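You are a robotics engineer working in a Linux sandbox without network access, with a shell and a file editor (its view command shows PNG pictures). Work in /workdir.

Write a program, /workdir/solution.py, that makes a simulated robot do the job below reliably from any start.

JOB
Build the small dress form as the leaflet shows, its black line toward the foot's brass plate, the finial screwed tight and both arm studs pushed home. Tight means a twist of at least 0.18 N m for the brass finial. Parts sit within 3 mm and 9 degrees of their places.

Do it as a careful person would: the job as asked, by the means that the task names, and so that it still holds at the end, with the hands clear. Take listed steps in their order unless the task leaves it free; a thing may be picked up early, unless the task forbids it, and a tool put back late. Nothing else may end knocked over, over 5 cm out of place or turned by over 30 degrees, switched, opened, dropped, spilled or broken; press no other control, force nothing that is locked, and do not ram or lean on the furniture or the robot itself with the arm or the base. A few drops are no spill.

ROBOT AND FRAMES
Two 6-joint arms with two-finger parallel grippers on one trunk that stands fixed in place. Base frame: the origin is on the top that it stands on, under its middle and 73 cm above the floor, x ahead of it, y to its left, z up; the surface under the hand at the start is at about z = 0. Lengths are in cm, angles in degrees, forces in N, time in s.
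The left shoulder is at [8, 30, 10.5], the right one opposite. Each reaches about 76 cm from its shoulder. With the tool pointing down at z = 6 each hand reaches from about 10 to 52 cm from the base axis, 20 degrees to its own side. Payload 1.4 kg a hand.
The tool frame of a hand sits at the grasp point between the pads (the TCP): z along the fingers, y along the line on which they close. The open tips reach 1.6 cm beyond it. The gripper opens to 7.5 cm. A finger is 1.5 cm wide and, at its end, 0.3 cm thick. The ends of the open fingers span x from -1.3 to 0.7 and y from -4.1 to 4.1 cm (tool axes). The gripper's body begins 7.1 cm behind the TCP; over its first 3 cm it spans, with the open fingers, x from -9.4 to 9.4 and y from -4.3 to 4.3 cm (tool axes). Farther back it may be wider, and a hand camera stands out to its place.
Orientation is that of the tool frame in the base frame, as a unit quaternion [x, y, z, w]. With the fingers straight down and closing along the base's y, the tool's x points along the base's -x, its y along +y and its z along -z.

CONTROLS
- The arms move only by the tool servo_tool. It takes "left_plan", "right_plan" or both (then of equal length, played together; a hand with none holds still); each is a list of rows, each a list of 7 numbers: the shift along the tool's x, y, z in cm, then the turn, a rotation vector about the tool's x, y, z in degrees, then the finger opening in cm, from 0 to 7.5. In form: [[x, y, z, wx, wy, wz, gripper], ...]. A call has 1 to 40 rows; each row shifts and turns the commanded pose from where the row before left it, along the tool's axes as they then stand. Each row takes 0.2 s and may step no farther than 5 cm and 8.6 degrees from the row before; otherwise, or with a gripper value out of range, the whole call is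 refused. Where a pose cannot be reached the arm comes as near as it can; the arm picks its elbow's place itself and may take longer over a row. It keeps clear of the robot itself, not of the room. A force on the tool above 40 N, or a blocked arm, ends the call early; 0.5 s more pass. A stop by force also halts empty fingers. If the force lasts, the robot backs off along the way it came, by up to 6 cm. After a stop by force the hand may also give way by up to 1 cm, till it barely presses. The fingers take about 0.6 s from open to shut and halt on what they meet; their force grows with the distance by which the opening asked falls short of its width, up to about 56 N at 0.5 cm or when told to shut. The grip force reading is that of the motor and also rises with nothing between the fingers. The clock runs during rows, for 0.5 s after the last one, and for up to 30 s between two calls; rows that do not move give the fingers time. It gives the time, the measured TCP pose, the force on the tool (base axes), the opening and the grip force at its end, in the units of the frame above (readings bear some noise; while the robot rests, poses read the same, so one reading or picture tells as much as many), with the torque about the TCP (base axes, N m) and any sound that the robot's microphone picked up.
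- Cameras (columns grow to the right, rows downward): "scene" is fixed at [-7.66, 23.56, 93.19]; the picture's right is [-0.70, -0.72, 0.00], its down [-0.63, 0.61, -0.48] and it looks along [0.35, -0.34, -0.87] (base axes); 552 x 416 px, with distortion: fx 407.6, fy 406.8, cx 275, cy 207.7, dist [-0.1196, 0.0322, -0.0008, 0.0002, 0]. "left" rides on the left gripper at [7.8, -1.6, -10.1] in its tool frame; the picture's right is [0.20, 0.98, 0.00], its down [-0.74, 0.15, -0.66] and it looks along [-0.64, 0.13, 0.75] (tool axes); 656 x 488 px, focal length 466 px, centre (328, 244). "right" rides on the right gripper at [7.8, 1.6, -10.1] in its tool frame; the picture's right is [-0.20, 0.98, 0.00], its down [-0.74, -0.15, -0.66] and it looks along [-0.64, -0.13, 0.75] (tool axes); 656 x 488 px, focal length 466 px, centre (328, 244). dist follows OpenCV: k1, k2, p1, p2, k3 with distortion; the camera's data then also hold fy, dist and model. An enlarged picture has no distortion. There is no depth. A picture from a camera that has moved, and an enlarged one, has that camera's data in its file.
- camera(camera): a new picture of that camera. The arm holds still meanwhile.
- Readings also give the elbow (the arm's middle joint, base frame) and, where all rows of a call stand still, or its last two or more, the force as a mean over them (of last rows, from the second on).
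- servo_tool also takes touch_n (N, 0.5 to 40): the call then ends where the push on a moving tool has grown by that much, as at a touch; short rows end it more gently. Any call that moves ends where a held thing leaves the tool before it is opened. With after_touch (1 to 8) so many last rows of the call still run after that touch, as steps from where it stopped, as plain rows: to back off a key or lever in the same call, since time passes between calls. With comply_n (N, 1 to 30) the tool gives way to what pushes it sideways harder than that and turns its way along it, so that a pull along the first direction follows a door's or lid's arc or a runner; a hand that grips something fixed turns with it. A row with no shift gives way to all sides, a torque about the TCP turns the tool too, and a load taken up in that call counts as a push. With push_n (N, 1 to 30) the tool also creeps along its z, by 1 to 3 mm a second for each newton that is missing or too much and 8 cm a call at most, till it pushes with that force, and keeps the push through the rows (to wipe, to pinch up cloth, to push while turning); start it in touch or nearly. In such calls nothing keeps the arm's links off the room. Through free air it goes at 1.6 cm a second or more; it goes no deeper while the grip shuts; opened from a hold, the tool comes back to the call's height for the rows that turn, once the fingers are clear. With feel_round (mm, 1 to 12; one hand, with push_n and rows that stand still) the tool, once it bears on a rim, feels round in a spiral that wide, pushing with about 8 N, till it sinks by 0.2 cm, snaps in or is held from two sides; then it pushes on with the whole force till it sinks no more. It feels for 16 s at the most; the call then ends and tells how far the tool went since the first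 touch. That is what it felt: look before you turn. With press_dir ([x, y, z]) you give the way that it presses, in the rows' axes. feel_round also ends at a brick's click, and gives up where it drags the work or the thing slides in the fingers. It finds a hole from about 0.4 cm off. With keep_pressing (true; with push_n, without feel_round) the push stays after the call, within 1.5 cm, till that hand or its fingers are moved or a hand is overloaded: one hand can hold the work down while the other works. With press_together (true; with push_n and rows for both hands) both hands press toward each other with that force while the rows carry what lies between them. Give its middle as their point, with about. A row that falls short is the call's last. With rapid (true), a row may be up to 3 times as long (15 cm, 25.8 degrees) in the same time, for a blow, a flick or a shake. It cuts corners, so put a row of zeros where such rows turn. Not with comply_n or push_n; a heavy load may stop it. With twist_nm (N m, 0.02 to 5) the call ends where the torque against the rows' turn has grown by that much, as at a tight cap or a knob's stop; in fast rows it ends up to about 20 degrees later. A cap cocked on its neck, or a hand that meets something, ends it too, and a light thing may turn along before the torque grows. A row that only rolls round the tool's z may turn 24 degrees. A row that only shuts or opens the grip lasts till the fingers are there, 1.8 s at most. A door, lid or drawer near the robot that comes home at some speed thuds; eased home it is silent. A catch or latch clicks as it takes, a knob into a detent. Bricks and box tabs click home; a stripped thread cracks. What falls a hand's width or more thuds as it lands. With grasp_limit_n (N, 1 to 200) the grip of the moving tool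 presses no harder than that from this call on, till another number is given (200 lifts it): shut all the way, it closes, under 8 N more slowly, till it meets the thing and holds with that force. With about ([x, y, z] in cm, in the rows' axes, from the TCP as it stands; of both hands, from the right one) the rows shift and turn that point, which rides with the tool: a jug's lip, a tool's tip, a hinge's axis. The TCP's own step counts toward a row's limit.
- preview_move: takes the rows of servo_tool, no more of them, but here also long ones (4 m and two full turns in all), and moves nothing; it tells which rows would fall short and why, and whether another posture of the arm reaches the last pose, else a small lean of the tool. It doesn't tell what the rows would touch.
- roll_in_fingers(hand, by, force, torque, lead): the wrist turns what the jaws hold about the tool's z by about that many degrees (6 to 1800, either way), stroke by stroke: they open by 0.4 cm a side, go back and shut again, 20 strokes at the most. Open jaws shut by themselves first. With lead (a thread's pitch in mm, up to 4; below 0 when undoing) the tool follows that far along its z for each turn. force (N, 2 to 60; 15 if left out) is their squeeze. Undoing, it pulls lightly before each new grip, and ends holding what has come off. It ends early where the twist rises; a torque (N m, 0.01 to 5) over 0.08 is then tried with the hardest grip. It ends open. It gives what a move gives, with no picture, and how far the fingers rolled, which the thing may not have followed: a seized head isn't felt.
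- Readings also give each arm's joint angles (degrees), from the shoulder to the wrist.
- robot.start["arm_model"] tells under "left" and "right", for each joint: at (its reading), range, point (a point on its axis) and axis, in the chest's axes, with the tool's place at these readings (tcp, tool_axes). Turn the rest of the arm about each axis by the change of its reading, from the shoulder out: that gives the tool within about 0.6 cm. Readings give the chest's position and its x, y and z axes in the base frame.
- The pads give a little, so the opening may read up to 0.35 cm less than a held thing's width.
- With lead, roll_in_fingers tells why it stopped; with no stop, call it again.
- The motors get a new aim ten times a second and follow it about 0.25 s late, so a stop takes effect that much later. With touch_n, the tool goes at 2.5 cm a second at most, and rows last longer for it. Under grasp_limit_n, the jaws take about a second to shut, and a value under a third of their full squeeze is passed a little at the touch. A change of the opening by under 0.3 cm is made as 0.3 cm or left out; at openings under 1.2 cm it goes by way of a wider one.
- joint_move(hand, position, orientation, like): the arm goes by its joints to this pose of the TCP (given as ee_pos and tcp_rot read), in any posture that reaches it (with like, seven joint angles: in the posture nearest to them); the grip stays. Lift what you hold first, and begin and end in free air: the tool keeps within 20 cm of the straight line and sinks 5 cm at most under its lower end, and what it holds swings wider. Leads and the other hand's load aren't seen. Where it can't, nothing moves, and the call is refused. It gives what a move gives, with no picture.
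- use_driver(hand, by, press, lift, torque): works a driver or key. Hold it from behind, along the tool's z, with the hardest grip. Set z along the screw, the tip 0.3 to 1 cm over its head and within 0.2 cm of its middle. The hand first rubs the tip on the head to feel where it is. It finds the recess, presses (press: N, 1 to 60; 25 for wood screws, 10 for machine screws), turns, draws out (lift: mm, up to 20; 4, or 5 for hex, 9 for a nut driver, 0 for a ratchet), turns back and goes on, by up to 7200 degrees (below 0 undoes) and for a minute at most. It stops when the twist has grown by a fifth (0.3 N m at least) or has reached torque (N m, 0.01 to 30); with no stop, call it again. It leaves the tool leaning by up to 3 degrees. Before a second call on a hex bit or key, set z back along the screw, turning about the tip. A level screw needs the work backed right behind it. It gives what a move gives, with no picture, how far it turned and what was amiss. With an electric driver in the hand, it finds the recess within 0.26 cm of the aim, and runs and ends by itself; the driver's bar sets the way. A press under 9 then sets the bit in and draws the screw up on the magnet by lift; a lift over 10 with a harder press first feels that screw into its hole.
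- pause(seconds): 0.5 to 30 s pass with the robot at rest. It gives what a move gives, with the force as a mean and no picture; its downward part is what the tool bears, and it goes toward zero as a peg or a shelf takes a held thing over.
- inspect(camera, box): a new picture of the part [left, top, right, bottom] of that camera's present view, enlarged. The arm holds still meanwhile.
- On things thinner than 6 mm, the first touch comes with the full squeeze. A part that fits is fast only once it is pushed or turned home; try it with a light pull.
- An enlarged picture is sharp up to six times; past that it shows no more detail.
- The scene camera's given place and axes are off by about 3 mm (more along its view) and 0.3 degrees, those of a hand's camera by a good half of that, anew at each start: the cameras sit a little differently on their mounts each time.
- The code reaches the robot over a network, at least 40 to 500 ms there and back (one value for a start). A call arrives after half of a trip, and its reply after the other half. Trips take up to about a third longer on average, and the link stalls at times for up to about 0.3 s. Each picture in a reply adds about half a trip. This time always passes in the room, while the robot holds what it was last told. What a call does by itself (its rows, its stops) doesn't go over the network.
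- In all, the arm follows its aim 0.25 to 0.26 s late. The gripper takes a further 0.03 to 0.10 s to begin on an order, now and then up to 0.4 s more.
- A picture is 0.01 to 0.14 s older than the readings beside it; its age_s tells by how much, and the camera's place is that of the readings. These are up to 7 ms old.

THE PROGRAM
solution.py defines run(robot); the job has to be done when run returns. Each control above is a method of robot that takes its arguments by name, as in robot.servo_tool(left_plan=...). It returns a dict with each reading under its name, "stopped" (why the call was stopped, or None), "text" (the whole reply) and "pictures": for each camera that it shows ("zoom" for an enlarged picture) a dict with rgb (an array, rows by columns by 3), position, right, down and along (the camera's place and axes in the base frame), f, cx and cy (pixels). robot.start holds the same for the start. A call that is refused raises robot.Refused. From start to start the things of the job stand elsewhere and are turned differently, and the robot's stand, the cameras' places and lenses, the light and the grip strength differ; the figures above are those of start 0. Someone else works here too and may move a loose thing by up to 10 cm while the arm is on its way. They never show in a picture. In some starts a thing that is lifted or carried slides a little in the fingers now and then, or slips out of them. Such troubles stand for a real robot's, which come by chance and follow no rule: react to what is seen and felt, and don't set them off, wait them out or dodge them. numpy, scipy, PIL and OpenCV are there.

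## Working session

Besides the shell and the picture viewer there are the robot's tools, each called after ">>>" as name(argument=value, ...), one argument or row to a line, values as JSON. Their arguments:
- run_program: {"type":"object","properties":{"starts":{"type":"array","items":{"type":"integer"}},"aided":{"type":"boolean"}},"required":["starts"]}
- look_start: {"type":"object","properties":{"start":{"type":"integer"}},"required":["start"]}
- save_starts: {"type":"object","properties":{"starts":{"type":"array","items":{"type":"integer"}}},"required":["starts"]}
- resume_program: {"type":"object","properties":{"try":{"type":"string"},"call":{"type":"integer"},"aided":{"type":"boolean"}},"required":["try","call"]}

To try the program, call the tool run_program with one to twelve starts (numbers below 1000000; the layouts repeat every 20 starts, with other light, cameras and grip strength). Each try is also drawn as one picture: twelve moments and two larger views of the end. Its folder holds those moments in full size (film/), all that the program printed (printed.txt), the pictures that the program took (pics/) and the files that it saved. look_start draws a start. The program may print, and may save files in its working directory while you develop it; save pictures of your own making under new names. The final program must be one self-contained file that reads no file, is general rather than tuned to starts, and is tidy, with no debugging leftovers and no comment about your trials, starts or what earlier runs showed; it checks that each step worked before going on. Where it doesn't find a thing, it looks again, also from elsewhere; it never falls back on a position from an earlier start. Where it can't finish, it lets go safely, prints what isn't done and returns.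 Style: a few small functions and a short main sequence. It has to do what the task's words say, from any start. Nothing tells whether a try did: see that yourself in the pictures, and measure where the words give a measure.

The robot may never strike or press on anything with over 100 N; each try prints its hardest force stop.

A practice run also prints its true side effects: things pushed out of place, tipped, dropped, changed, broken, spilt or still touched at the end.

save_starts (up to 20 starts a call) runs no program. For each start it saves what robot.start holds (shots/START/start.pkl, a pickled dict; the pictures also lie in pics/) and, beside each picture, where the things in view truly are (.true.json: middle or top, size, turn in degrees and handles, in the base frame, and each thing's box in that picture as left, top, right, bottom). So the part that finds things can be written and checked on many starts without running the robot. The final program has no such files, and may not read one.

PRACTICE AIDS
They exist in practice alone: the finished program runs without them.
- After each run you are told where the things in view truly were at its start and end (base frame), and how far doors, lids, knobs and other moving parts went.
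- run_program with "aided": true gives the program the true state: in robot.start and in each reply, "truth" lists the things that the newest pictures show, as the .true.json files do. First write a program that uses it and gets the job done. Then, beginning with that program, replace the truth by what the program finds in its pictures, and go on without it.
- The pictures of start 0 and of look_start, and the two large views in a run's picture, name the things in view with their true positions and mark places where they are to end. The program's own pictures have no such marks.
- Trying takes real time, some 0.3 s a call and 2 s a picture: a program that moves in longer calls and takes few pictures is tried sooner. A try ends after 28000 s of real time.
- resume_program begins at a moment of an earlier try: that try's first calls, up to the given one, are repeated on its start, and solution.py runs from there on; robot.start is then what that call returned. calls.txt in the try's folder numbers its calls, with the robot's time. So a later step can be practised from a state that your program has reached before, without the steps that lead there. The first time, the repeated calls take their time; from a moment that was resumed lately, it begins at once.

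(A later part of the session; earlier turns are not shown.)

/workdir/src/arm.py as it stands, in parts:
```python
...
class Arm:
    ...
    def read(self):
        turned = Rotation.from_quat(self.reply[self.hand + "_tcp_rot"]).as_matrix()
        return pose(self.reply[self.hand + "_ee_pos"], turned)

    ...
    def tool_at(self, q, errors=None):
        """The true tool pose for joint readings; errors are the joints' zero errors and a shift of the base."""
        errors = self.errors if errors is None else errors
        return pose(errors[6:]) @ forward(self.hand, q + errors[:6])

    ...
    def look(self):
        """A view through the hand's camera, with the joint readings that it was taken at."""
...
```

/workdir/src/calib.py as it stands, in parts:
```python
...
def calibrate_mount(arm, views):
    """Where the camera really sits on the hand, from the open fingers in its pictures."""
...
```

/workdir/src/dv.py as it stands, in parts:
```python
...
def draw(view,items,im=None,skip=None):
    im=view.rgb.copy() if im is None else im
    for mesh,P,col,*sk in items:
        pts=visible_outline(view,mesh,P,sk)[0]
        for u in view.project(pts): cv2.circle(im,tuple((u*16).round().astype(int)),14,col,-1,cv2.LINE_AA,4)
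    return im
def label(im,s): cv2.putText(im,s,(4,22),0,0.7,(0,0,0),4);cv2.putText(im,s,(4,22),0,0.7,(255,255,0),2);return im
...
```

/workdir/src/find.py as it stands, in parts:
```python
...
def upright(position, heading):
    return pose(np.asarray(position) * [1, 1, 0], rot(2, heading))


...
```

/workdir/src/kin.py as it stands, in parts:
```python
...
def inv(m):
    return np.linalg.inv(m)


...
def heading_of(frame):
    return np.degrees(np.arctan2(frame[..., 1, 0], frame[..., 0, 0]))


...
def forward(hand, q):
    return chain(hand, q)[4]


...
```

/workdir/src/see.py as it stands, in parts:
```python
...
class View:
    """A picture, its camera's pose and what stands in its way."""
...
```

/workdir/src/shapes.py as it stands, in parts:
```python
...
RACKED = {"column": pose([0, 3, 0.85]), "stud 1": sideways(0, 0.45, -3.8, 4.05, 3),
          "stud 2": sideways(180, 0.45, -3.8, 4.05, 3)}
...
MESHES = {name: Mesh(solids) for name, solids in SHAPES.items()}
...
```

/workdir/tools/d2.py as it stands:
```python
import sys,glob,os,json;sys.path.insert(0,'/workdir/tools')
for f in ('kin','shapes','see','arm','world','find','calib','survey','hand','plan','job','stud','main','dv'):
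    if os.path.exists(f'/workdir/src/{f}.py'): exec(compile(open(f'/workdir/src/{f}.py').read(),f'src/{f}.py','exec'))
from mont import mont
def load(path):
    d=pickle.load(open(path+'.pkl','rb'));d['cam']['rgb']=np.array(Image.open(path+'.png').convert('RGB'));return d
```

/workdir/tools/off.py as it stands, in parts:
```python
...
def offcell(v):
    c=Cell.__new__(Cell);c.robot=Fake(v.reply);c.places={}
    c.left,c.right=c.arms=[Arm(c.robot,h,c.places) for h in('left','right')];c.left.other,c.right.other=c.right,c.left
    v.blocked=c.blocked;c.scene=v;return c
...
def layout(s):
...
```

```bash
cd /workdir; cat src/calib.py src/survey.py src/find.py; cat /tmp/a.txt /tmp/b.txt | cut -c1-200
```

```text
# ---------------------------------------------------------------- calibration

ERROR_SPREAD = np.array([0.7, 0.7, 0.9, 2.5, 2.5, 2.5, 1.2, 0.8, 0.25])


def calibrate_mount(arm, views):
    """Where the camera really sits on the hand, from the open fingers in its pictures."""
    views = [copy(view) for view in views]
    for view in views:
        view.camera, view.blocked = arm.given_mount, lambda eye, points, skip: points[:, 2] < -5
    guesses = pose(np.outer([0, -0.3, 0.3, -0.6, 0.6], arm.given_mount[:3, 2]))
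    fingers = fit(views, Mesh(finger_solids(arm.width)), guesses, 0.7, (0.25, 0.25, 0.25, 0.02, 0.02, 0.02))
    dev_log("mount", arm.hand, fingers.score, fingers.pose[:3, 3])  #dev
    if fingers.score > 0.35:
        arm.mount = inv(fingers.pose) @ arm.given_mount


def sight_misses(errors, arm, sights):
    misses = [errors / ERROR_SPREAD]
    for q, points, seen in sights:
        expected = apply(inv(arm.tool_at(q, errors) @ arm.mount), points)
        miss = (expected - seen * expected[:, 2:] / seen[:, 2:])[:, :2] / (0.1 + 0.005 * seen[:, 2:])
        misses.append(miss.ravel() * np.sqrt(3 / len(points)))
    return np.concatenate(misses)


class Calibration:
    """Finds an arm's joint errors from hand pictures of the things at their known places."""

    def __init__(self, arm):
        self.arm, self.sights, self.doubt = arm, [], np.diag(ERROR_SPREAD**2)

    def add(self, view):
        arm = self.arm
        things = {name: place for name, place in arm.places.items() if name != "leaflet"}
        view.camera = arm.tool_at(view.q) @ arm.mount
        maybe = [arm.errors, *RANDOM.multivariate_normal(arm.errors, self.doubt, 10 if self.sights[1:] else 40)]
        guesses = [view.camera @ inv(arm.tool_at(view.q, errors) @ arm.mount) for errors in maybe]
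        found = fit([view], joined(things), guesses, 3, (0.7, 0.7, 0.7, 2, 2, 2), tuple(things),
                    pivot=view.eye, detail=6)
        dev_log("sight", arm.hand, found.score, found.seen)  #dev
        points = visible_outline(view, joined(things), found.pose, tuple(things), 0.1)[0]
        if found.score < 0.38 or len(points) < 10:
            return
        sights = self.sights + [(view.q, apply(inv(found.pose), points), apply(inv(view.camera), points))]
        solution = least_squares(sight_misses, arm.errors, args=(arm, sights))
        dev_log(" cost", solution.cost, solution.x)  #dev
        if solution.cost < 12 + 4 * len(sights):
            self.sights, arm.errors, self.doubt = sights, solution.x, inv(solution.jac.T @ solution.jac)


def viewpoints(arm, count=6000):
    """Tool poses, well clear of everything, from which the hand's camera looks at the table."""
    azimuth, out = RANDOM.uniform(-110, 110, count), RANDOM.uniform(12, 55, count)
    spots = (BASE[arm.hand] + rot(2, azimuth)[:, :, 0] * out[:, None]) * [1, 1, 0]
    spots[:, 2] = RANDOM.uniform(9, 28, count)
    tools = tool_pose(spots, azimuth + RANDOM.uniform(-115, 115, count), RANDOM.uniform(-35, 45, count))
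    return tools[arm.fits(tools, room=3.5, opening=7.5)]


def in_frame(arm, tools, points, steep=0.0):
    """For each tool pose and point, whether the hand's camera has the point in the open part of its picture."""
    cameras = tools @ arm.mount
    x, y, z = np.moveaxis(apply(inv(cameras), points), -1, 0)
    above = (cameras[:, 2, 3:] - points[:, 2]) / np.sqrt(x**2 + y**2 + z**2)
    return (np.abs(x) < 0.55 * z) & (y > -0.42 * z) & (y < -0.08 * z) & (z < 60) & (above > steep)


def calibrate(arm, wanted=6):
    arm.jaws(7.5)
    calibration, visited = Calibration(arm), [arm.q]
    calibrate_mount(arm, [arm.look()])
    tools = viewpoints(arm)
    things = np.array([place[:3, 3] for name, place in arm.places.items() if name in TINTS])
    counts = in_frame(arm, tools, things).sum(1)
    tools = tools[counts >= min(3, counts.max())]
    views, failed = [], []
    while len(calibration.sights) < wanted and len(views) < 2 * wanted + 2:
        tool = tools[cdist(arm.joints(tools)[0], visited).min(1).argsort()[int(0.93 * len(tools))]]
        visited.append(arm.joints(tool)[0])
        arm.travel(tool)
        views.append(arm.look())
        if len(views) == 2:
            calibrate_mount(arm, views)
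        calibration.add(views[-1])
    if len(calibration.sights) < 3:
        raise Trouble(f"the {arm.hand} hand's camera does not make out the things on the table")
    dev_log("calibrated", arm.hand, len(views), arm.errors, quiet=True)  #dev


# ---------------------------------------------------------------- looking round

STANDING = ("foot", "holder", *LOOSE)


def clear_in(view, points):
    """Whether a view shows the table all round each point."""
    around = points[:, None] + [(x, y, 0) for x in (-3, 0, 3) for y in (-3, 0, 3)]
    return view.shows(around.reshape(-1, 3)).reshape(-1, 9).all(1)


class Search:
    """Looks for things, each given with what rides on it; meanwhile the arms keep off the places not yet seen."""

    def __init__(self, cell, groups, likely=TABLE_CELLS, tipped=()):
        self.cell, self.groups, self.seen, self.unseen = cell, groups, [], likely
        self.kinds = [*((name, 0) for name in STANDING), *tipped]
        self.meshes = {**MESHES, **{name: joined(group) for name, group in groups.items()}}

    @property
    def missing(self):
        return [name for name in self.groups if name not in self.cell.places]

    def forget(self, names):
        for member in [member for name in names for member in self.groups[name]]:
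            self.cell.places.pop(member, None)

    def enter(self, view, names, seen):
        """Add a view's sightings to those so far, and give each thing the best one that no other has claimed."""
        places = self.cell.places
        self.forget(names)
        for name, found in sightings(view, places, self.meshes, self.kinds):
            if found.score > 0.48 and unit(view.eye - found.pose[:3, 3])[2] > 0.42:
                seen.append((name, found))
                dev_log("seen", name, found.score, found.pose[:3, 3], quiet=True)  #dev
        for name, found in sorted(seen, key=lambda item: -item[1].score):
            if name in names and name not in places and free_space(places, middle_of(name, found.pose) * [1, 1, 0]) > 0.5:
                places.update({member: settled(name, found.pose) @ at for member, at in self.groups[name].items()})

    def cross_off(self, done):
        self.unseen = self.unseen[~done & (free_space(self.cell.places, self.unseen) > 1)]
        roomy = (free_space(self.cell.places, self.unseen) > 4) & (free_space({}, self.unseen) > 12)
        tops = np.where(roomy & any("column" in self.groups[name] for name in self.missing), 26, 3)
        for arm in self.cell.arms:
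            arm.hazards = np.c_[self.unseen[:, :2], tops] if self.missing else []

    def from_above(self):
        shown = self.cell.scene.shows(self.unseen)
        if shown.any():
            self.enter(self.cell.overview(self.unseen[shown]), self.groups, self.seen)
        self.cross_off(clear_in(self.cell.scene, self.unseen))

    def from_above_again(self, rounds=3):
        for _ in range(rounds):
            if self.missing:
                for arm in self.cell.arms:
                    stand_aside(arm, self.cell.scene.eye, self.unseen[~self.cell.scene.shows(self.unseen)])
                self.from_above()

    def from_hands(self, looks=24):
        for look in range(looks):
            if not self.missing:
                return
            arm = self.cell.arms[look // 2 % 2]
            rest(arm.other)
            tools = viewpoints(arm)
            covered = in_frame(arm, tools, self.unseen, steep=0.55)
            if not covered.any():
                self.unseen = self.unseen if look % 4 else TABLE_CELLS
                continue
            among = cdist(self.unseen, [place[:3, 3] for place in self.cell.places.values()]).min(1)
            best = (covered @ (np.exp(-among / 15) / (1 + 4 * self.cell.scene.shows(self.unseen)))).argmax()
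            arm.travel(tools[best])
            arm.jaws(7.5)
            self.enter(arm.look(), self.missing, [])
            dev_log("hand search", arm.hand, len(self.unseen), covered[best].sum(), self.missing, quiet=True)  #dev
            self.cross_off(covered[best])


def survey(cell):
    """Find everything and calibrate both arms."""
    leaflet = find_leaflet(cell.scene)
    if leaflet.score < 0.5:
        raise Trouble("cannot find the leaflet")
    cell.places["leaflet"] = leaflet.pose
    hunt = Search(cell, {name: {name: np.eye(4), **(RACKED if name == "holder" else {})} for name in STANDING})
    hunt.from_above()
    for arm in cell.arms:
        arm.anchor()
        rise(arm)
    hunt.from_above_again()
    dev_log("missing", hunt.missing, quiet=True)  #dev
    for arm in cell.arms:
        rest(arm.other)
        calibrate(arm)
    hunt.from_hands()
    if hunt.missing:
        raise Trouble("cannot find: " + ", ".join(hunt.missing))
    corners = [place[:2, 3] for place in cell.places.values()] + [base[:2] for base in BASE.values()]
    cell.top = cv2.convexHull(np.array(corners, "f4"))


def company(places, name):
    """The things that sit together with this one on the holder or the foot, each as it sits on the first."""
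    group = [name]
    for carrier, members in (("holder", RACKED), ("foot", (*SEATS, *STUDS))):
        if carrier in places:
            offsets = {other: (places[other] - places[carrier])[:3, 3] for other in members if other in places}
            riders = [other for other, (x, y, z) in offsets.items()
                      if np.hypot(x, y) < 5.8 and z > (0.6 if other == "column" else 3.2)]
            group = [carrier, *riders] if name in (carrier, *riders) else group
    return {member: inv(places[group[0]]) @ places[member] for member in group}


def find_again(cell, name):
    """Look for a thing that has left its place, nearby first."""
    group = company(cell.places, name)
    name, before = next(iter(group)), {member: cell.places[member] for member in group}
    tipped = [(name, pitch) for pitch in PITCHES[name] if 0 < pitch < 180 + (name in cell.fallen)]
    try:
        for radius, looks in ((16, 4), (200, 20)):
            near = TABLE_CELLS[cdist(TABLE_CELLS[:, :2], [before[name][:2, 3]])[:, 0] < radius]
            for arm in cell.arms:
                stand_aside(arm, cell.scene.eye, near)
            hunt = Search(cell, {name: group}, near, tipped)
            hunt.forget([name])
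            hunt.from_above()
            hunt.from_hands(looks)
            if not hunt.missing:
                if pitch_of(cell.places[name]) > 45:
                    cell.fallen.add(name)
                dev_log("found again", name, cell.places[name][:3, 3], pitch_of(cell.places[name]))  #dev
                return
        raise Trouble(f"cannot find the {name}")
    finally:
        cell.places.update({**before, **cell.places})
        for arm in cell.arms:
            arm.hazards = []


# ---------------------------------------------------------------- finding things

# Lightness, warmth and greenness against the table's.
TINTS = {"foot": (-0.6, 0.3, 0), "holder": (-0.1, 0.25, 0), "stem": (-0.8, 0.63, -0.06), "neck": (-0.05, 0.25, 0),
         "hem plate": (-0.4, 0.75, -0.03), "neck plate": (-0.6, 0.68, 0), "finial": (-0.45, 1.0, 0.32),
         **dict.fromkeys(LINED, (0.05, 0.55, 0.05)), **dict.fromkeys(STUDS, (-0.7, 0.68, 0))}
TINT_SPREAD = np.array([0.3, 0.17, 0.065])
DIM_EDGED = ("foot", "holder", "stem", "finial")
ON_TABLE = (3, 3, 0.2, 0.6, 0.6, 12)
# How far a thing's axis can be from upright when it has come to rest; the first is the way that it is wanted.
PITCHES = {**dict.fromkeys(BLOCKS, (0,)), **dict.fromkeys(LINED, (0, 180)), **dict.fromkeys(STUDS, (90, 180)),
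           "stem": (0, 90, 180), "neck": (0, 93, 180), "neck plate": (0, 90), "finial": (0, 88)}


def tint(rgb):
    return np.log(rgb + 5.0) @ np.array([[1 / 3, 1, -0.5], [1 / 3, 0, 1], [1 / 3, -1, -0.5]])


def table_tint(view):
    tints = tint(view.rgb[::8, ::8].reshape(-1, 3))
    tints = tints[tints[:, 0] > 4]
    return np.median(tints[tints[:, 1] <= np.percentile(tints[:, 1], 4) + 0.13], 0)


def upright(position, heading):
    return pose(np.asarray(position) * [1, 1, 0], rot(2, heading))


def pitch_of(place):
    return np.degrees(np.arccos(place[..., 2, 2].clip(-1, 1)))


def middle_of(name, place):
    return apply(place, [0, 0, np.mean(BLOCKS[name][0][5:])])[0]


def resting(name, position, heading, pitch):
    """The pose of a thing that touches the table, with its middle over a position."""
    tipped = pose(rotation=rot(1, pitch)) @ pose(-middle_of(name, np.eye(4)))
    lowest = apply(tipped, MESHES[name].edges[:, 0])[:, 2].min()
    return upright(position, heading) @ pose([0, 0, -lowest]) @ tipped


def settled(name, place):
    """The rest that a thing comes to from a pose."""
    pitch = min(PITCHES[name], key=lambda pitch: abs(pitch - pitch_of(place)))
    heading = heading_of(place[:, 2:]) if 45 < pitch < 135 else heading_of(place) + pitch
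    return resting(name, middle_of(name, place), heading, pitch)


def find_leaflet(view):
    """The leaflet is the bright face with print all over it."""
    grey = view.rgb.mean(2).astype("f4")
    paper = cv2.morphologyEx(grey, cv2.MORPH_CLOSE, np.ones((5, 5)))
    ink = np.argwhere((grey < 0.8 * paper) & (np.log(paper + 5) > table_tint(view)[0] + 0.25))[:, ::-1]
    ink = view.on_level(ink[::len(ink) // 1500 + 1], 13)
    ink = ink[view.shows(ink)]
    middle = ink[cdist(ink, ink).clip(0, 25).sum(1).argmin()]
    facing = np.degrees(np.arctan2(middle[1], middle[0])) - 90
    guesses = upright(middle, facing + np.arange(-75, 76, 3))
    for reach in (14, 3):
        guesses = [place for _, place in search(view, MESHES["leaflet"], guesses, reach, ON_TABLE, detail=2)]
    return fit([view], MESHES["leaflet"], guesses[:8], 1.5, ON_TABLE)


def blobs(view, known):
    """Middles and radii of the patches on the table that are not of its colour."""
    grid = np.moveaxis(np.mgrid[-6:76:0.4, -80:80:0.4, 1:2], 0, -1)[:, :, 0]
    colours = sample(view.rgb, view.project(grid))
    warmth = tint(cv2.GaussianBlur(colours.astype("f4"), (0, 0), 0.8))[..., 1] - table_tint(view)[1]
    seen = view.shows(grid[::2, ::2].reshape(-1, 3)).reshape(grid[::2, ::2].shape[:2])
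    seen = (cv2.resize(seen.astype("u1"), grid.shape[1::-1]) > 0) & colours.any(-1)
    table = cv2.morphologyEx((seen & (warmth < 0.13)).astype("u1"), cv2.MORPH_OPEN, np.ones((5, 5)))
    if not table.any():
        return []
    top = cv2.fillConvexPoly(0 * table, cv2.convexHull(cv2.findNonZero(table)), 1)
    other = cv2.morphologyEx(top & seen & (warmth > 0.15), cv2.MORPH_CLOSE, np.ones((5, 5)))
    depth = 0.4 * cv2.GaussianBlur(cv2.distanceTransform(other, cv2.DIST_L2, 5), (0, 0), 1)
    peaks = (depth > 0.6) & (depth == cv2.dilate(depth, np.ones((7, 7)))) & (free_space(known, grid) > 1)
    found = []
    for radius, *middle in sorted(np.c_[depth[peaks], grid[peaks]].tolist(), reverse=True):
        if all(np.linalg.norm(middle - before) > size + radius for before, size in found):
            found.append((np.array(middle), radius))
    return found


def tint_miss(view, name, place):
    """How far the colour inside a thing's outline is from what it should be, in spreads."""
    points = visible_outline(view, MESHES[name], place, (name,))[0]
    colour = np.median(sample(view.rgb, view.project(0.8 * points + 0.2 * points.mean(0))), 0)
    return np.linalg.norm((tint(colour) - table_tint(view) - TINTS[name]) / TINT_SPREAD)


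def line_vote(view, name, place):
    """1 if the black line shows where this pose has it, -1 if that side is bare, 0 if it cannot be seen."""
    front = SHAPES[name][0][:-2, 36]
    heights = np.linspace(0.25, front[-1, 2] - 0.25, 20)
    line = np.c_[0 * heights, np.interp(heights, front[:, 2], front[:, 1]), heights]
    sight = apply(inv(place), view.eye) - line
    normals = np.cross([1, 0, 0], np.gradient(line, axis=0))
    facing = (normals * sight).sum(1) / np.linalg.norm(normals, axis=1) / np.linalg.norm(sight, axis=1)
    line = line[(facing * view.scale(place[:3, 3]) > 4.5) & (facing > 0.2) & view.shows(apply(place, line), (name,))
                & ~MESHES[name].hides(sight[0] + line[0], line)]
    if len(line) < 7:
        return 0
    across = np.linspace(-0.8, 0.8, 33)
    band = apply(place, line[:, None] + np.c_[across, 0.05 * across**2, 0 * across])
    profile = sample(view.rgb, view.project(band)).mean((0, 2))
    dip = (1 - profile[7:-7] / (np.minimum(profile[:-14], profile[14:]) + 1)).max()
    dev_options([(dip, Fit(0, len(line), 0))])  #dev
    return int(dip > 0.18) - int(dip < 0.06)


def identify(view, name, mesh, middle, pitch=0):
    """The best fit of a thing that rests near a point, turned any way."""
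    even = name in (*ROUND, *STUDS) and pitch % 180 == 0
    guesses = resting(name, middle, [0] if even else np.arange(0, 360, 12), pitch)
    starts = search(view, mesh, guesses, 1.5 + 0.6 * BLOCKS[name][0][3], ON_TABLE, (name,), detail=8)
    guesses = [nudge(place, middle_of(name, place), np.array([0, 0, 0, 0, 0, by]))
               for _, place in starts[:3] for by in ([0] if even else [-4, 0, 4])] or guesses
    found = fit([view], mesh, guesses, 0.7, ON_TABLE, (name,))
    if pitch % 180:
        other_way = nudge(found.pose, middle_of(name, found.pose), np.array([0, 0, 0, 0, 0, 180]))
        found = max(found, fit([view], mesh, [other_way], 0.7, ON_TABLE, (name,)), key=lambda found: found.score)
    if found.score < 0.3 or found.seen < 0.5:
        return found._replace(score=0.0)
    miss = max(tint_miss(view, name, found.pose) - 2, 0)
    return found._replace(score=found.score + 0.1 * ((name in DIM_EDGED) - miss + found.seen - 1))


def sightings(view, known, meshes, kinds):
    """For each patch on the table, the name and fit that explain it best; kinds are the names and pitches to try."""
    found = []
    for middle, radius in blobs(view, known):
        options = [(name, identify(view, name, meshes[name], middle, pitch)) for name, pitch in kinds
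                   if 0.35 * BLOCKS[name][0][3] < radius < BLOCKS[name][0][3] + 2]
        if options:
            found.append(max(options, key=lambda option: option[1].score))
            dev_log("  blob", middle[:2], radius, [(n, int(pitch_of(f.pose)), round(float(f.score), 2)) for n, f in sorted(options, key=lambda o: -o[1].score)[:3]], quiet=True)  #dev
    return found
0 ['site 6.85 [26. -2.] -78.00', 'pin inf 0', 'pin inf 0'] moves hem stem foot hem waist rib bust shoulder stud stud t 1623 cpu [3] 178
   1 push stud 1 home FAIL no free way for the left arm ['fit_stud', 'start_stud', 'vantage', 'travel', 'route']
1 ['site 4.88 [20. -2.] 96.00', 'pin 3.19 21', 'pin 2.88 135'] moves foot stem hip rib bust shoulder finial t 1523 cpu [26] 1066
   11 push stud 1 home FAIL no free way for the left arm ['fit_stud', 'start_stud', 'vantage', 'travel', 'route']
   11 push stud 1 home FAIL no free way for the left arm ['fit_stud', 'start_stud', 'vantage', 'travel', 'route']
   11 push stud 1 home FAIL no free way for the left arm ['fit_stud', 'start_stud', 'vantage', 'travel', 'route']
11 ['site 6.62 [20.  0.] -72.00', 'pin 3.16 32'] moves neck finial foot hip waist rib finial t 1114 cpu [2] 220
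12 ['site 5.99 [20.  2.] -72.00', 'drag waist right inf 2.10 [-18.   0.   0.]', 'pin 3.05 51', 'pin 3.07 63'] moves neck foot hip waist bust shoulder t 1533 cpu [2] 206
```

```bash
cd /workdir && cat src/see.py; ls runs/045_start49 runs/045_start49/pics | head -40; head -40 runs/045_start49/log.txt | cut -c1-220
```

```text
# ---------------------------------------------------------------- seeing

FAINT = 0.015
Fit = namedtuple("Fit", "pose score seen")


class View:
    """A picture, its camera's pose and what stands in its way."""

    def __init__(self, picture, blocked=None):
        axes = Rotation.from_matrix(np.c_[picture["right"], picture["down"], picture["along"]]).as_matrix()
        self.camera = pose(picture["position"], axes)
        self.rgb, self.blocked = picture["rgb"], blocked
        self.f, self.centre = picture["f"], np.array([picture["cx"], picture["cy"]]) - 0.5
        self.bend = picture.get("dist", (0, 0))

    @property
    def eye(self):
        return self.camera[:3, 3]

    def project(self, points):
        local = (points - self.eye) @ self.camera[:3, :3]
        flat = local[..., :2] / np.maximum(local[..., 2:], 0.1)
        square = np.minimum((flat**2).sum(-1, keepdims=True), 1.5)
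        return self.centre + self.f * flat * (1 + self.bend[0] * square + self.bend[1] * square**2)

    def on_level(self, pixels, z):
        rays = np.c_[(pixels - self.centre) / self.f, np.ones(len(pixels))] @ self.camera[:3, :3].T
        return self.eye + rays * (z - self.eye[2]) / np.minimum(rays[:, 2:], -1e-3)

    def scale(self, point):
        """Pixels per cm at a point."""
        return self.f / max((point - self.eye) @ self.camera[:3, 2], 1)

    def frames(self, points, margin=3):
        pixels = self.project(points)
        return ((pixels > margin) & (pixels < np.array(self.rgb.shape[1::-1]) - 1 - margin)).all(-1)

    def shows(self, points, skip=()):
        seen = self.frames(points)
        if seen.any():
            seen[seen] = sample(self.rgb, self.project(points[seen])).any(1)
        if self.blocked and seen.any():
            seen[seen] = ~self.blocked(self.eye, points[seen], skip)
        return seen


def sample(image, pixels):
    pixels = np.asarray(pixels, "f4")
    found = cv2.remap(image, pixels.reshape(len(pixels), -1, 2), None, cv2.INTER_LINEAR, borderMode=cv2.BORDER_CONSTANT)
    return found.reshape(pixels.shape[:-1] + image.shape[2:])


class Edges:
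    """Colour gradients of a view round some points, at about a given number of pixels per cm."""

    def __init__(self, view, points, reach, detail):
        native = view.scale(points.mean(0))
        pixels, size = view.project(points), np.array(view.rgb.shape[1::-1])
        self.corner = np.clip(pixels.min(0) - reach * native, 0, size - 40).astype(int)
        far = np.clip(pixels.max(0) + reach * native, self.corner + 40, size).astype(int)
        self.view, self.zoom, self.scale = view, min(detail / native, 1.0), min(detail, native)
        patch = view.rgb[self.corner[1]:far[1], self.corner[0]:far[0]].astype("f4")
        patch = cv2.GaussianBlur(cv2.resize(patch, None, fx=self.zoom, fy=self.zoom, interpolation=cv2.INTER_AREA), (0, 0), 1)
        level = cv2.GaussianBlur(patch.mean(2), (0, 0), 4)[..., None] + 30
        patch = patch @ np.array([[0.33, 1, -0.7], [0.33, 0, 1.4], [0.33, -1, -0.7]], "f4")
        self.dx, self.dy = (cv2.Sobel(patch, -1, k, 1 - k) / 8 / level for k in (1, 0))

    def project(self, points):
        return (self.view.project(points) - self.corner + 0.5) * self.zoom - 0.5

    def normals(self, points, along):
        step = self.project(points + 0.01 * along) - self.project(points)
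        return step[:, ::-1] * [1, -1] / (np.linalg.norm(step, axis=1, keepdims=True) + 1e-12)

    @staticmethod
    def across(dx, dy, nx, ny):
        """The part of the gradient that runs clearly along a normal."""
        return np.maximum(np.linalg.norm(dx * nx + dy * ny, axis=-1) - np.linalg.norm(dx * ny - dy * nx, axis=-1), 0)

    @cached_property
    def by_direction(self):
        maps = [self.across(self.dx, self.dy, np.cos(a), np.sin(a)).astype("f4") for a in np.arange(12) * np.pi / 12]
        maps = [m / (m + FAINT) for m in maps]
        return np.array([m - 0.7 * cv2.blur(m, (11, 11)) for m in maps])

    def slide(self, points, along, reach):
        """The shift in the picture that lays an outline best on the edges, with its score."""
        r = int(reach * self.scale) + 1
        maps = np.pad(self.by_direction, ((0, 0), (r, r), (r, r)))
        normals = self.normals(points, along)
        directions = np.round(np.arctan2(normals[:, 1], normals[:, 0]) * 12 / np.pi).astype(int) % 12
        pixels = np.clip(self.project(points).round(), 0, np.array(self.dx.shape[1::-1]) - 1).astype(int)
        score = sum(maps[k, y:y + 2 * r + 1, x:x + 2 * r + 1] for k, (x, y) in zip(directions, pixels)) / len(points)
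        shifts = np.mgrid[-r:r + 1, -r:r + 1][::-1].reshape(2, -1).T
        score = score.ravel() * (1 - 0.1 * (shifts**2).sum(1) / r**2)
        return score.max(), shifts[score.argmax()]

    def nearest(self, pixels, normals, width):
        """For each outline point, how far along its normal the likeliest edge lies (cm) and how clear that is."""
        steps = np.arange(-int(4 * width * self.scale) - 4, int(4 * width * self.scale) + 5) / 2
        at = pixels[:, None] + steps[:, None] * normals[:, None]
        slope = self.across(sample(self.dx, at), sample(self.dy, at), *normals.T[..., None, None])
        before, here, after = slope[:, :-2], slope[:, 1:-1], slope[:, 2:]
        offset = (steps[1:-1] + 0.25 * (after - before) / np.maximum(2 * here - before - after, 1e-9)) / self.scale
        clear = here / (here + FAINT) * (here > np.maximum(before, after)) * np.exp(-0.5 * (offset / width)**2)
        best = np.arange(len(pixels)), clear.argmax(1)
        return offset[best].clip(-1, 1), clear[best]


def nudge(place, pivot, step):
    """A pose shifted by step[:3] and turned by step[3:] about a point."""
    return pose(pivot + step[:3], turn(step[3:])) @ pose(-pivot) @ place


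def visible_outline(view, mesh, place, skip, density=1.0):
    points, along = mesh.outline(apply(inv(place), view.eye)[0], int(density * mesh.count))
    points, along = apply(place, points), along @ place[:3, :3].T
    seen = view.shows(points, skip)
    return points[seen], along[seen], seen.sum() / max(len(seen), 1)


def search(view, mesh, guesses, reach, spread, skip=(), pivot=None, detail=12):
    """Slide each guessed pose over the picture; returns (score, pose) for each, best first."""
    outlines = [(guess, *visible_outline(view, mesh, guess, skip, 0.6)[:2]) for guess in guesses]
    outlines = [outline for outline in outlines if len(outline[1]) >= 15]
    if not outlines:
        return []
    edges, found = Edges(view, np.vstack([outline[1] for outline in outlines]), reach + 0.5, detail), []
    for guess, points, along in outlines:
        score, shift = edges.slide(points, along, reach)
        middle = points.mean(0)
        about = middle if pivot is None else pivot
        moved = [apply(nudge(np.eye(4), about, step), middle)[0] for step in 0.01 * np.diag(spread)]
        moves = (edges.project(np.array(moved)) - edges.project(middle)).T / 0.01
        found.append((score, nudge(guess, about, np.linalg.pinv(moves) @ shift * spread)))
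    return sorted(found, key=lambda item: -item[0])


def refine(views, mesh, guess, spread, skip=()):
    """Pull a pose onto the pictures' edges; spread is how far off it may be (cm and degrees, base axes)."""
    spread, state, pivot, place = np.array(spread, float), np.zeros(6), None, guess
    for detail, widths in ((12, (0.25, 0.2, 0.15, 0.1)), (30, (0.1, 0.07, 0.05)), (45, (0.04, 0.04, 0.04))):
        sights = []
        for view in views:
            points, along, seen = visible_outline(view, mesh, place, skip)
            if len(points) >= 15:
                edges = Edges(view, points, 1, detail)
                sights.append((edges, apply(inv(place), points), edges.normals(points, along), seen))
                pivot = points.mean(0) if pivot is None else pivot
        if not sights:
            return Fit(guess, 0.0, 0.0)
        for width in widths:
            places = np.array([nudge(guess, pivot, s * spread) for s in state + 0.01 * np.eye(7, 6, -1)])
            stiffness, pull, scores = np.eye(6), -state, []
            for edges, local, normals, _ in sights:
                pixels = edges.project(apply(places, local))
                moves = ((pixels[1:] - pixels[0]) * normals).sum(-1).T / 0.01 / edges.scale
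                offset, clear = edges.nearest(pixels[0], normals, max(width, 0.7 / edges.scale))
                weighed = moves.T * clear**2 * 60 / len(clear) / width**2
                stiffness, pull = stiffness + weighed @ moves, pull + weighed @ offset
                scores.append(clear)
            state = state + np.linalg.solve(stiffness, pull)
        place = nudge(guess, pivot, state * spread)
    return Fit(place, np.concatenate(scores).mean(), max(sight[3] for sight in sights))


def fit(views, mesh, guesses, reach, spread, skip=(), **how):
    starts = search(views[0], mesh, guesses, reach, spread, skip, **how)
    fits = [refine(views, mesh, start, spread, skip) for score, start in starts[:3] if score > 0.75 * starts[0][0]]
    return max(fits, key=lambda found: found.score, default=Fit(guesses[0], 0.0, 0.0))
runs/045_start49:
calls.txt
film
film.png
log.txt
pics
printed.txt
solution.py
t1left.pkl
t1left.png
t1right.pkl
t1right.png
t1scene.pkl
t1scene.png
t2left.pkl
t2left.png
t2right.pkl
t2right.png
t2scene.pkl
t2scene.png
t3left.pkl
t3left.png
t3right.pkl
t3right.png
t3scene.pkl
t3scene.png
t4left.pkl
t4left.png
t4right.pkl
t4right.png
t4scene.pkl
t4scene.png
t5left.pkl
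t5left.png
t5right.pkl
t5right.png
t5scene.pkl
t5scene.png
t6left.pkl
t6left.png
  blob [ 39.2 -13.2] 6.32 [('foot', 0, 0.78), ('holder', 0, 0.0)]
  blob [  7.2 -80. ] 6.03 [('foot', 0, 0.0), ('holder', 0, 0.0)]
  blob [ 35.2 -33.2] 5.28 [('holder', 0, 0.59), ('foot', 0, 0.0)]
  blob [ 43.2 -52.4] 3.89 [('waist', 0, 0.75), ('foot', 0, 0.0), ('holder', 0, 0.0)]
  blob [14.8 -8. ] 3.08 [('hem plate', 0, 0.69), ('bust', 0, 0.23), ('foot', 0, 0.0)]
  blob [10.4  6. ] 2.69 [('rib', 0, 0.75), ('foot', 0, 0.0), ('holder', 0, 0.0)]
  blob [37.2 26. ] 2.57 [('shoulder', 0, 0.69), ('waist', 0, 0.31), ('foot', 0, 0.0)]
  blob [ 16.4 -39.2] 1.84 [('neck plate', 0, 0.79), ('hem plate', 0, 0.0), ('hip', 0, 0.0)]
  blob [ 19.6 -25.2] 1.42 [('neck', 0, 0.79), ('finial', 0, 0.08), ('hem plate', 0, 0.0)]
  blob [ 30. -50.] 1.42 [('finial', 0, 0.57), ('hem plate', 0, 0.0), ('hip', 0, 0.0)]
  blob [ 38.8 -75.6] 1.41 [('hem plate', 0, 0.0), ('hip', 0, 0.0), ('waist', 0, 0.0)]
  blob [35.2  2.8] 0.92 [('rib', 0, 0.0), ('shoulder', 0, 0.0), ('stem', 0, 0.0)]
  blob [48.4 23.2] 0.87 [('stem', 0, 0.0), ('neck', 0, 0.0), ('neck plate', 0, 0.0)]
  blob [31.2  4.4] 0.68 [('stem', 0, 0.0), ('neck', 0, 0.0), ('neck plate', 0, 0.0)]
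  blob [29.2  5.6] 0.67 [('stem', 0, 0.0), ('neck', 0, 0.0), ('neck plate', 0, 0.0)]
  blob [ 53.2 -75.2] 0.63 [('stem', 0, 0.0), ('neck', 0, 0.0), ('neck plate', 0, 0.0)]
  blob [37.6  1.2] 0.63 [('stem', 0, 0.0), ('neck', 0, 0.0), ('neck plate', 0, 0.0)]
  blob [ 53.2 -61.6] 0.61 [('stem', 0, 0.0), ('neck', 0, 0.0), ('neck plate', 0, 0.0)]
seen foot 0.78 [ 39.11 -13.23   0.1 ]
seen holder 0.59 [ 35.58 -33.3    0.06]
seen waist 0.75 [ 42.32 -52.35   0.32]
seen hem plate 0.69 [14.92 -8.28  0.08]
seen rib 0.75 [10.02  7.03  0.23]
seen shoulder 0.69 [37.98 25.41  0.16]
seen neck plate 0.79 [ 16.65 -39.61   0.01]
seen neck 0.79 [ 19.57 -25.09   0.05]
seen finial 0.57 [ 29.76 -49.29  -0.01]
  blob [ 39.2 -13.2] 6.32 [('foot', 0, 0.78), ('holder', 0, 0.0)]
  blob [ 35.2 -33.2] 5.29 [('holder', 0, 0.59), ('foot', 0, 0.0)]
  blob [ 43.2 -52.4] 3.89 [('waist', 0, 0.75), ('foot', 0, 0.0), ('holder', 0, 0.0)]
  blob [51.2 20. ] 3.66 [('hip', 0, 0.72), ('bust', 0, 0.33), ('foot', 0, 0.0)]
  blob [38.4 12.4] 3.28 [('bust', 0, 0.69), ('hip', 0, 0.35), ('foot', 0, 0.0)]
  blob [14.8 -8. ] 3.08 [('hem plate', 0, 0.69), ('bust', 0, 0.23), ('foot', 0, 0.0)]
  blob [10.4  6. ] 2.69 [('rib', 0, 0.76), ('foot', 0, 0.0), ('holder', 0, 0.0)]
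  blob [37.6 25.6] 2.52 [('shoulder', 0, 0.67), ('foot', 0, 0.0), ('holder', 0, 0.0)]
  blob [ 17.2 -76.4] 2.24 [('holder', 0, 0.0), ('hem plate', 0, 0.0), ('hip', 0, 0.0)]
  blob [ 16.4 -39.2] 1.67 [('neck plate', 0, 0.79), ('hem plate', 0, 0.0), ('hip', 0, 0.0)]
  blob [ 18.8 -56.4] 1.65 [('stem', 0, 0.74), ('neck plate', 0, 0.6), ('hem plate', 0, 0.0)]
  blob [ -0.8 -75.6] 1.55 [('hem plate', 0, 0.0), ('hip', 0, 0.0), ('waist', 0, 0.0)]
  blob [ 19.6 -25.2] 1.42 [('neck', 0, 0.79), ('finial', 0, 0.09), ('hem plate', 0, 0.0)]
```

```bash
cd /workdir && for s in 40 41 42 43 44 45 46 47 48 49 50 51; do echo "== $s: $(grep -E '^(mount|sight| cost|calibrated|TROUBLE)' runs/045_start$s/log.txt | awk '/^mount/{printf "[%s %s]",substr($2,1,1),$3} /^sight/{printf " %s",substr($3,2)} /^ cost/{printf "(%d)",$2} /^calibrated/{printf " OK "} /^TROUBLE/{printf " T ";n++; if(n>0) exit}')"; done; grep -h calibrated runs/045_start*/log.txt
```

```text
== 40: [l 0.69] .39(0)[l 0.65] .44(1) .37 .43(2) .45(3) .36 .38(4) .43(5) OK [r 0.63] .36[r 0.62] .31 .23 .30 .30 .27 .30 .34 .34 .36 .31 .40(0) .33 .28 T 
== 41: [l 0.62] .30[l 0.64] .35 .43(0) .11 .44(0) .22 .21 .36 .42(1) .39(2) .50(3) .40(3) OK [r 0.64] .37[r 0.63] .46(0) .22 .17 .38 .25 .22 .36 .40(1) .32 .26 .37 .33 .41(2) OK  T 
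== 42: [l 0.68] .31[l 0.66] .42(2) .37 .36 .31 .39(3) .43(7) .37 .33 .22 .57(8) .32 .30 .52(8) OK [r 0.66] .55(0)[r 0.69] .25 .40(0) .58(0) .57(1) .30 .54(3) .30 .59(4) OK  T 
== 43: [l 0.62] .39(0)[l 0.66] .42(0) .41(2) .45(3) .42(4) .55(5) OK [r 0.69] .12[r 0.62] .35 .35 .41(0) .36 .36 .34 .31 .37 .48(0) .43(0) .33 .36 .36 OK  T 
== 44: [l 0.59] .53(0)[l 0.64] .36 .29 .42(1) .41(1) .41(3) .36 .32 .34 .38(4) .33 .30 .38 .30 OK [r 0.67] .28[r 0.65] .34 .25 .19 .29 .13 .14 .32 .28 .16 .22 .42(1) .29 .30 T 
== 45: [l 0.57] .35[l 0.62] .51(0) .49(3) .22 .32 .33 .21 .46(4) .35 .41(4) .38(11) .23 .41(12) OK [r 0.61] .47(0)[r 0.64] .36 .24 .19 .41(1) .58(2) .22 .35 .47(3) .49(3) .40(7) OK  T 
== 46: [l 0.65] .39(1)[l 0.64] .37 .31 .25 .51(2) .34 .33 .33 .31 .33 .39(3) .54(3) .33 .30 OK [r 0.60] .27[r 0.59] .26 .19 .45(0) .44(1) .44(1) .40(2) .42(3) .41(4) OK  T 
== 47: [l 0.66] .18[l 0.66] .53(0) .34 .51(1) .49(2) .55(2) .55(5) .34 .52(5) OK [r 0.63] .68(0)[r 0.60] .40(2) .36 .33 .52(3) .42(4) .42(5) .57(6) OK  T 
== 48: [l 0.62] .33[l 0.64] .32 .39(1) .33 .39(2) .42(3) .58(5) .43(5) .38(7) OK [r 0.63] .45(0)[r 0.66] .37 .12 .48(2) .22 .46(3) .37 .50(4) .26 .29 .53(5) .41(5) OK  T 
== 49: [l 0.62] .24[l 0.66] .15 .14 .16 .10 .28 .12 .30 .15 .15 .16 .15 .14 .16 T 
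== 50: [l 0.64] .22[l 0.64] .28 .27 .15 .22 .15 .31 .35 .17 .09 .38(1) .35 .30 .15 T 
== 51: [l 0.65] .20[l 0.66] .37 .35 .18 .30 .24 .18 .37 .19 .15 .31 .20 .35 .35 T 
calibrated left 8 [-0.54 -0.02  0.3  -0.56 -2.16 -1.7   0.03 -0.38  0.07]
calibrated left 7 [-0.82  0.79 -0.45 -0.49 -2.52 -1.67 -0.23 -0.16  0.13]
calibrated left 9 [-0.9   0.44 -0.44  0.02 -2.37 -1.83  0.03 -0.42  0.01]
calibrated left 7 [-0.98  0.79 -0.76 -0.03 -2.37 -1.93  0.   -0.2  -0.01]
calibrated left 6 [-0.51  0.61 -0.45 -0.22 -2.27 -1.72 -0.26 -0.37  0.01]
calibrated right 14 [-0.19  0.14  0.15  1.94 -0.29 -0.45  0.78 -0.46 -0.07]
calibrated left 12 [ 0.24  0.37  0.41  0.39  1.17 -1.56  0.14  0.03  0.05]
calibrated right 14 [-0.38  0.04  0.14 -1.01 -0.38 -3.05 -0.86 -0.24  0.01]
calibrated left 14 [ 0.44  0.26 -0.05 -1.23  1.13 -5.41 -0.55  1.12 -0.08]
calibrated right 9 [-0.04 -0.29  0.26  0.08 -0.71  0.62 -0.03  0.56 -0.01]
calibrated left 6 [ 0.03  0.24 -0.07  0.07  0.59 -0.01  0.35  1.06  0.12]
calibrated right 14 [ 0.21 -0.11 -0.24 -0.9   0.37 -0.55 -0.32  0.65  0.03]
calibrated left 14 [ 0.31 -0.09  0.3   0.29 -0.04  3.28 -0.04  0.43  0.1 ]
calibrated left 14 [ 0.2   0.36  0.02  0.15  0.17  3.19  0.06  0.57 -0.01]
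calibrated left 14 [ 0.25  0.34 -0.09  0.4   0.42  3.22  0.1   0.75  0.03]
calibrated left 14 [-0.17  0.57 -0.11  0.08 -0.11  2.99  0.06  0.74  0.08]
calibrated right 14 [ 0.5  -0.16  0.09  3.03  3.36 -0.21  1.19  1.6  -0.24]
calibrated left 13 [ 0.07  0.66  0.02  1.46  1.06  0.6   1.86 -0.06 -0.01]
calibrated right 11 [ 0.15  0.04  0.2   0.63 -0.1   2.67  1.55 -0.64  0.11]
calibrated left 14 [-0.41  0.1   0.53  0.55 -0.45  4.34  0.18  0.37  0.01]
calibrated right 9 [-0.42  0.04  0.21 -0.19 -3.   -1.66 -0.02  0.46  0.02]
calibrated left 9 [ 0.28  0.19  0.25 -1.52  0.99  2.36 -0.53 -0.28  0.13]
calibrated right 8 [-0.41  0.56  0.33  2.04 -0.35 -0.46  0.93 -0.43  0.04]
calibrated left 9 [-0.32  0.28  0.05  1.18  0.82  2.56  1.95 -0.2   0.1 ]
calibrated right 12 [ 0.23 -0.08 -0.11  0.28  0.74  3.46  1.15 -0.29  0.03]
calibrated left 8 [-1.25  0.13 -0.34 -3.36 -3.97  3.71 -1.28 -1.68  0.11]
calibrated left 8 [-0.52  0.29 -0.58 -3.29 -3.4   4.67 -1.52 -1.53  0.06]
calibrated left 10 [ 0.51  0.21  0.17 -0.79  1.95 -3.49  0.14  0.3  -0.04]
calibrated right 14 [ 0.34  0.24  0.08 -0.68  1.32 -2.56  0.49 -0.33  0.14]
calibrated left 14 [ 0.02  0.61  0.64  4.17  0.42  3.22  1.71  0.12 -0.08]
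calibrated left 14 [ 0.76  0.58  0.86  4.13  0.27  3.75  1.39 -0.08 -0.08]
calibrated left 14 [-0.13  0.2   0.63  4.42  0.23  2.73  1.86 -0.02 -0.11]
```

```bash
cd /workdir && ls runs/045_start49/pics | grep png | head -90 | tr '\n' ' '; cat runs/045_start49/pics/$(ls runs/045_start49/pics | grep left.json | sed -n 3p) | tr -d '\n ' | cut -c1-700; echo; ls runs/045_start49/pics | grep -c true; cat tools/off.py; head -5 runs/045_start49/calls.txt | cut -c1-200
```

```text
000_left.png 000_right.png 000_scene.png 001_scene.png 002_scene.png 003_scene.png 004_scene.png 005_zoom.png 006_zoom.png 007_zoom.png 008_zoom.png 009_zoom.png 010_zoom.png 011_zoom.png 012_zoom.png 013_zoom.png 014_zoom.png 016_zoom.png 017_zoom.png 018_zoom.png 019_zoom.png 020_zoom.png 035_scene.png 036_zoom.png 037_zoom.png 038_zoom.png 039_zoom.png 040_zoom.png 041_zoom.png 042_zoom.png 043_zoom.png 044_zoom.png 045_zoom.png 047_zoom.png 048_zoom.png 049_zoom.png 050_zoom.png 051_zoom.png 058_left.png 062_left.png 066_left.png 070_left.png 073_left.png 077_left.png 081_left.png 084_left.png 088_left.png 092_left.png 095_left.png 099_left.png 103_left.png 106_left.png 110_left.png 111_scene.png 112_left.png 113_right.png 116_scene.png 117_scene.png 118_zoom.png 119_zoom.png 120_zoom.png 121_zoom.png 122_zoom.png 123_zoom.png 124_zoom.png 125_zoom.png 126_zoom.png 127_zoom.png 128_zoom.png 129_zoom.png 130_zoom.png 131_zoom.png 132_zoom.png 145_scene.png 146_zoom.png 147_zoom.png 148_zoom.png 149_zoom.png 150_zoom.png 151_zoom.png 152_zoom.png 153_zoom.png 154_zoom.png 155_zoom.png 156_zoom.png 157_zoom.png 158_zoom.png 159_zoom.png 165_left.png 168_left.png {"position":[6.74,19.42,18.36],"right":[0.2291,0.9643,-0.1329],"down":[0.2064,0.0853,0.9748],"along":[0.9513,-0.2507,-0.1795],"f":466.3,"cx":328.0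,"cy":244.0,"age_s":0.115}

0
exec(open('/workdir/tools/d2.py').read())
class Fake:
    class Refused(Exception): pass
    def __init__(s,reply): s.start=reply
def offcell(v):
    c=Cell.__new__(Cell);c.robot=Fake(v.reply);c.places={}
    c.left,c.right=c.arms=[Arm(c.robot,h,c.places) for h in('left','right')];c.left.other,c.right.other=c.right,c.left
    v.blocked=c.blocked;c.scene=v;return c
def setview(c,v):
    for a in c.arms: a.reply=v.reply
    v.blocked=c.blocked
S18=[21,22,23,24,25,26,27,28,30,31,32,35]
def closeup(v,n,P,size=330,half=None,text=None,mesh=None):
    pts,al,_=visible_outline(v,mesh or MESHES[n],P,(n,));u=v.project(pts);m=(u.min(0)+u.max(0))/2;h=half or np.ptp(u,axis=0).max()*.6;z=size/2/h
    im=cv2.warpAffine(v.rgb,np.c_[z*np.eye(2),size/2-z*m],(size,size),flags=cv2.INTER_CUBIC)
    e=Edges(v,pts,1,45);cl=e.nearest(e.project(pts),e.normals(pts,al),max(.04,.7/e.scale))[1]
    for p,c_ in zip((u-m)*z+size/2,cl): cv2.circle(im,tuple((p*16).round().astype(int)),12,(0,255,0) if c_>.35 else (255,0,0),-1,cv2.LINE_AA,4)
    return label(im,text or n)
def handviews(s,h):
    ds=[load(f[:-4]) for f in sorted(glob.glob(f'runs/016_start{s}/{h}??.pkl'))]
    rep={}
    for k in('left','right'):
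        T=forward(k,np.array([25 if k=='left' else -25,-50,120,10,0,0.]));rep.update({k+'_ee_pos':T[:3,3],k+'_tcp_rot':Rotation.from_matrix(T[:3,:3]).as_quat(),k+'_grip_width':7.5})
    v=View(ds[0]['cam']);v.reply=rep;c=offcell(v);a=getattr(c,h);c.places.update(ds[0]['places']);V=[]
    for d in ds:
        T=d['read'];a.reply=dict(rep,**{h+'_ee_pos':T[:3,3],h+'_tcp_rot':Rotation.from_matrix(T[:3,:3]).as_quat()})
        c.robot.camera=lambda camera:dict(pictures={h:d['cam']});V.append(a.look())
    return c,a,V
def layout(s):
    T={}
    for f in glob.glob(f'shots/{s}/pics/*.true.json'):
        j=json.load(open(f));T.update(truths(dict(truth=j if isinstance(j,list) else j['things'])))
    for f in glob.glob(f'runs/018_start{s+20}/m?.pkl'): T={**pickle.load(open(f,'rb'))['truth'],**T}
    for f in glob.glob(f'runs/016_start{s}/left00.pkl'): T={**pickle.load(open(f,'rb'))['places'],**T}
    if 'leaflet' not in T: T['leaflet']=upright((61.7,-17.1 if s==16 else -10.1,0),-89)
    return T
1 0.3 s camera
2 0.8 s camera
3 1.2 s camera
4 2.3 s camera
5 2.8 s inspect
```

```bash
cd /workdir && cat > tools/cal.py <<'E'
exec(open('/workdir/tools/off.py').read())
def dev_log(*a,**k): pass
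def pic(f):
    j=json.load(open(f[:-4]+'.json'));j['rgb']=np.array(Image.open(f).convert('RGB'));return j
def calviews(s,h,run='045'):
    d=f'/workdir/runs/{run}_start{s}'
    if os.path.exists(d+'/ck_01.pkl'):
        st=pickle.load(open(d+'/ck_01.pkl','rb'));P=st['cell']['places'];last=st['calls']
    else:
        L=layout(s%20);P={'leaflet':L['leaflet']};best={};last=10**6
        for l in open(d+'/log.txt'):
            if l.startswith('mount'): break
            m=re.match(r'seen (.*) (0\.\d+) \[(.*)\]',l)
            if m and float(m[2])>best.get(m[1],0): best[m[1]]=float(m[2]);P[m[1]]=upright([*map(float,m[3].split())],heading_of(L[m[1]]))
        P.update({n:P['holder']@a for n,a in RACKED.items()})
    G=pickle.load(open('/workdir/runs/045_start47/ck_01.pkl','rb'))['arms'][h=='right']['given_mount']
    rep={}
    for k in('left','right'):
        T=forward(k,np.array([25 if k=='left' else -25,-50,120,10,0,0.]));rep.update({k+'_ee_pos':T[:3,3],k+'_tcp_rot':Rotation.from_matrix(T[:3,:3]).as_quat(),k+'_grip_width':7.5})
    F=[f for f in sorted(glob.glob(f'{d}/pics/*_{h}.png'),key=lambda f:int(os.path.basename(f).split('_')[0])) if 0<int(os.path.basename(f).split('_')[0])<last]
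    ds=[pic(f) for f in F[:15]];v=View(ds[0]);v.reply=rep;c=offcell(v);a=getattr(c,h);c.places.update(P);V=[];a.mount=a.given_mount=G
    for p in ds:
        T=View(p).camera@inv(G);a.reply=dict(rep,**{h+'_ee_pos':T[:3,3],h+'_tcp_rot':Rotation.from_matrix(T[:3,:3]).as_quat()})
        c.robot.camera=lambda camera:dict(pictures={h:p});V.append(a.look())
    V=[v for v in V if v.camera[2,2]<-.25]
    calibrate_mount(a,V[:2])
    return c,a,V
E
cat > /tmp/t.py <<'E'
exec(open('/workdir/tools/cal.py').read())
ims=[]
for s,h in((49,'left'),(40,'right'),(44,'right')):
    c,a,V=calviews(s,h);print(s,len(V))
    for v in V[:4]:
        v.camera=a.tool_at(v.q)@a.mount
        im=draw(v,[(MESHES[n],p,(255,0,255),n) for n,p in c.places.items() if n!='leaflet']);ims.append(label(cv2.resize(im[::-1,::-1],None,fx=.7,fy=.7,interpolation=cv2.INTER_AREA),f'{s} {h}'))
Image.fromarray(np.vstack([np.hstack(ims[k:k+4]) for k in range(0,12,4)])).save('/workdir/v/a.png')
E
timeout 300 python3 -u /tmp/t.py
```

```text
49 9
40 8
44 11
```

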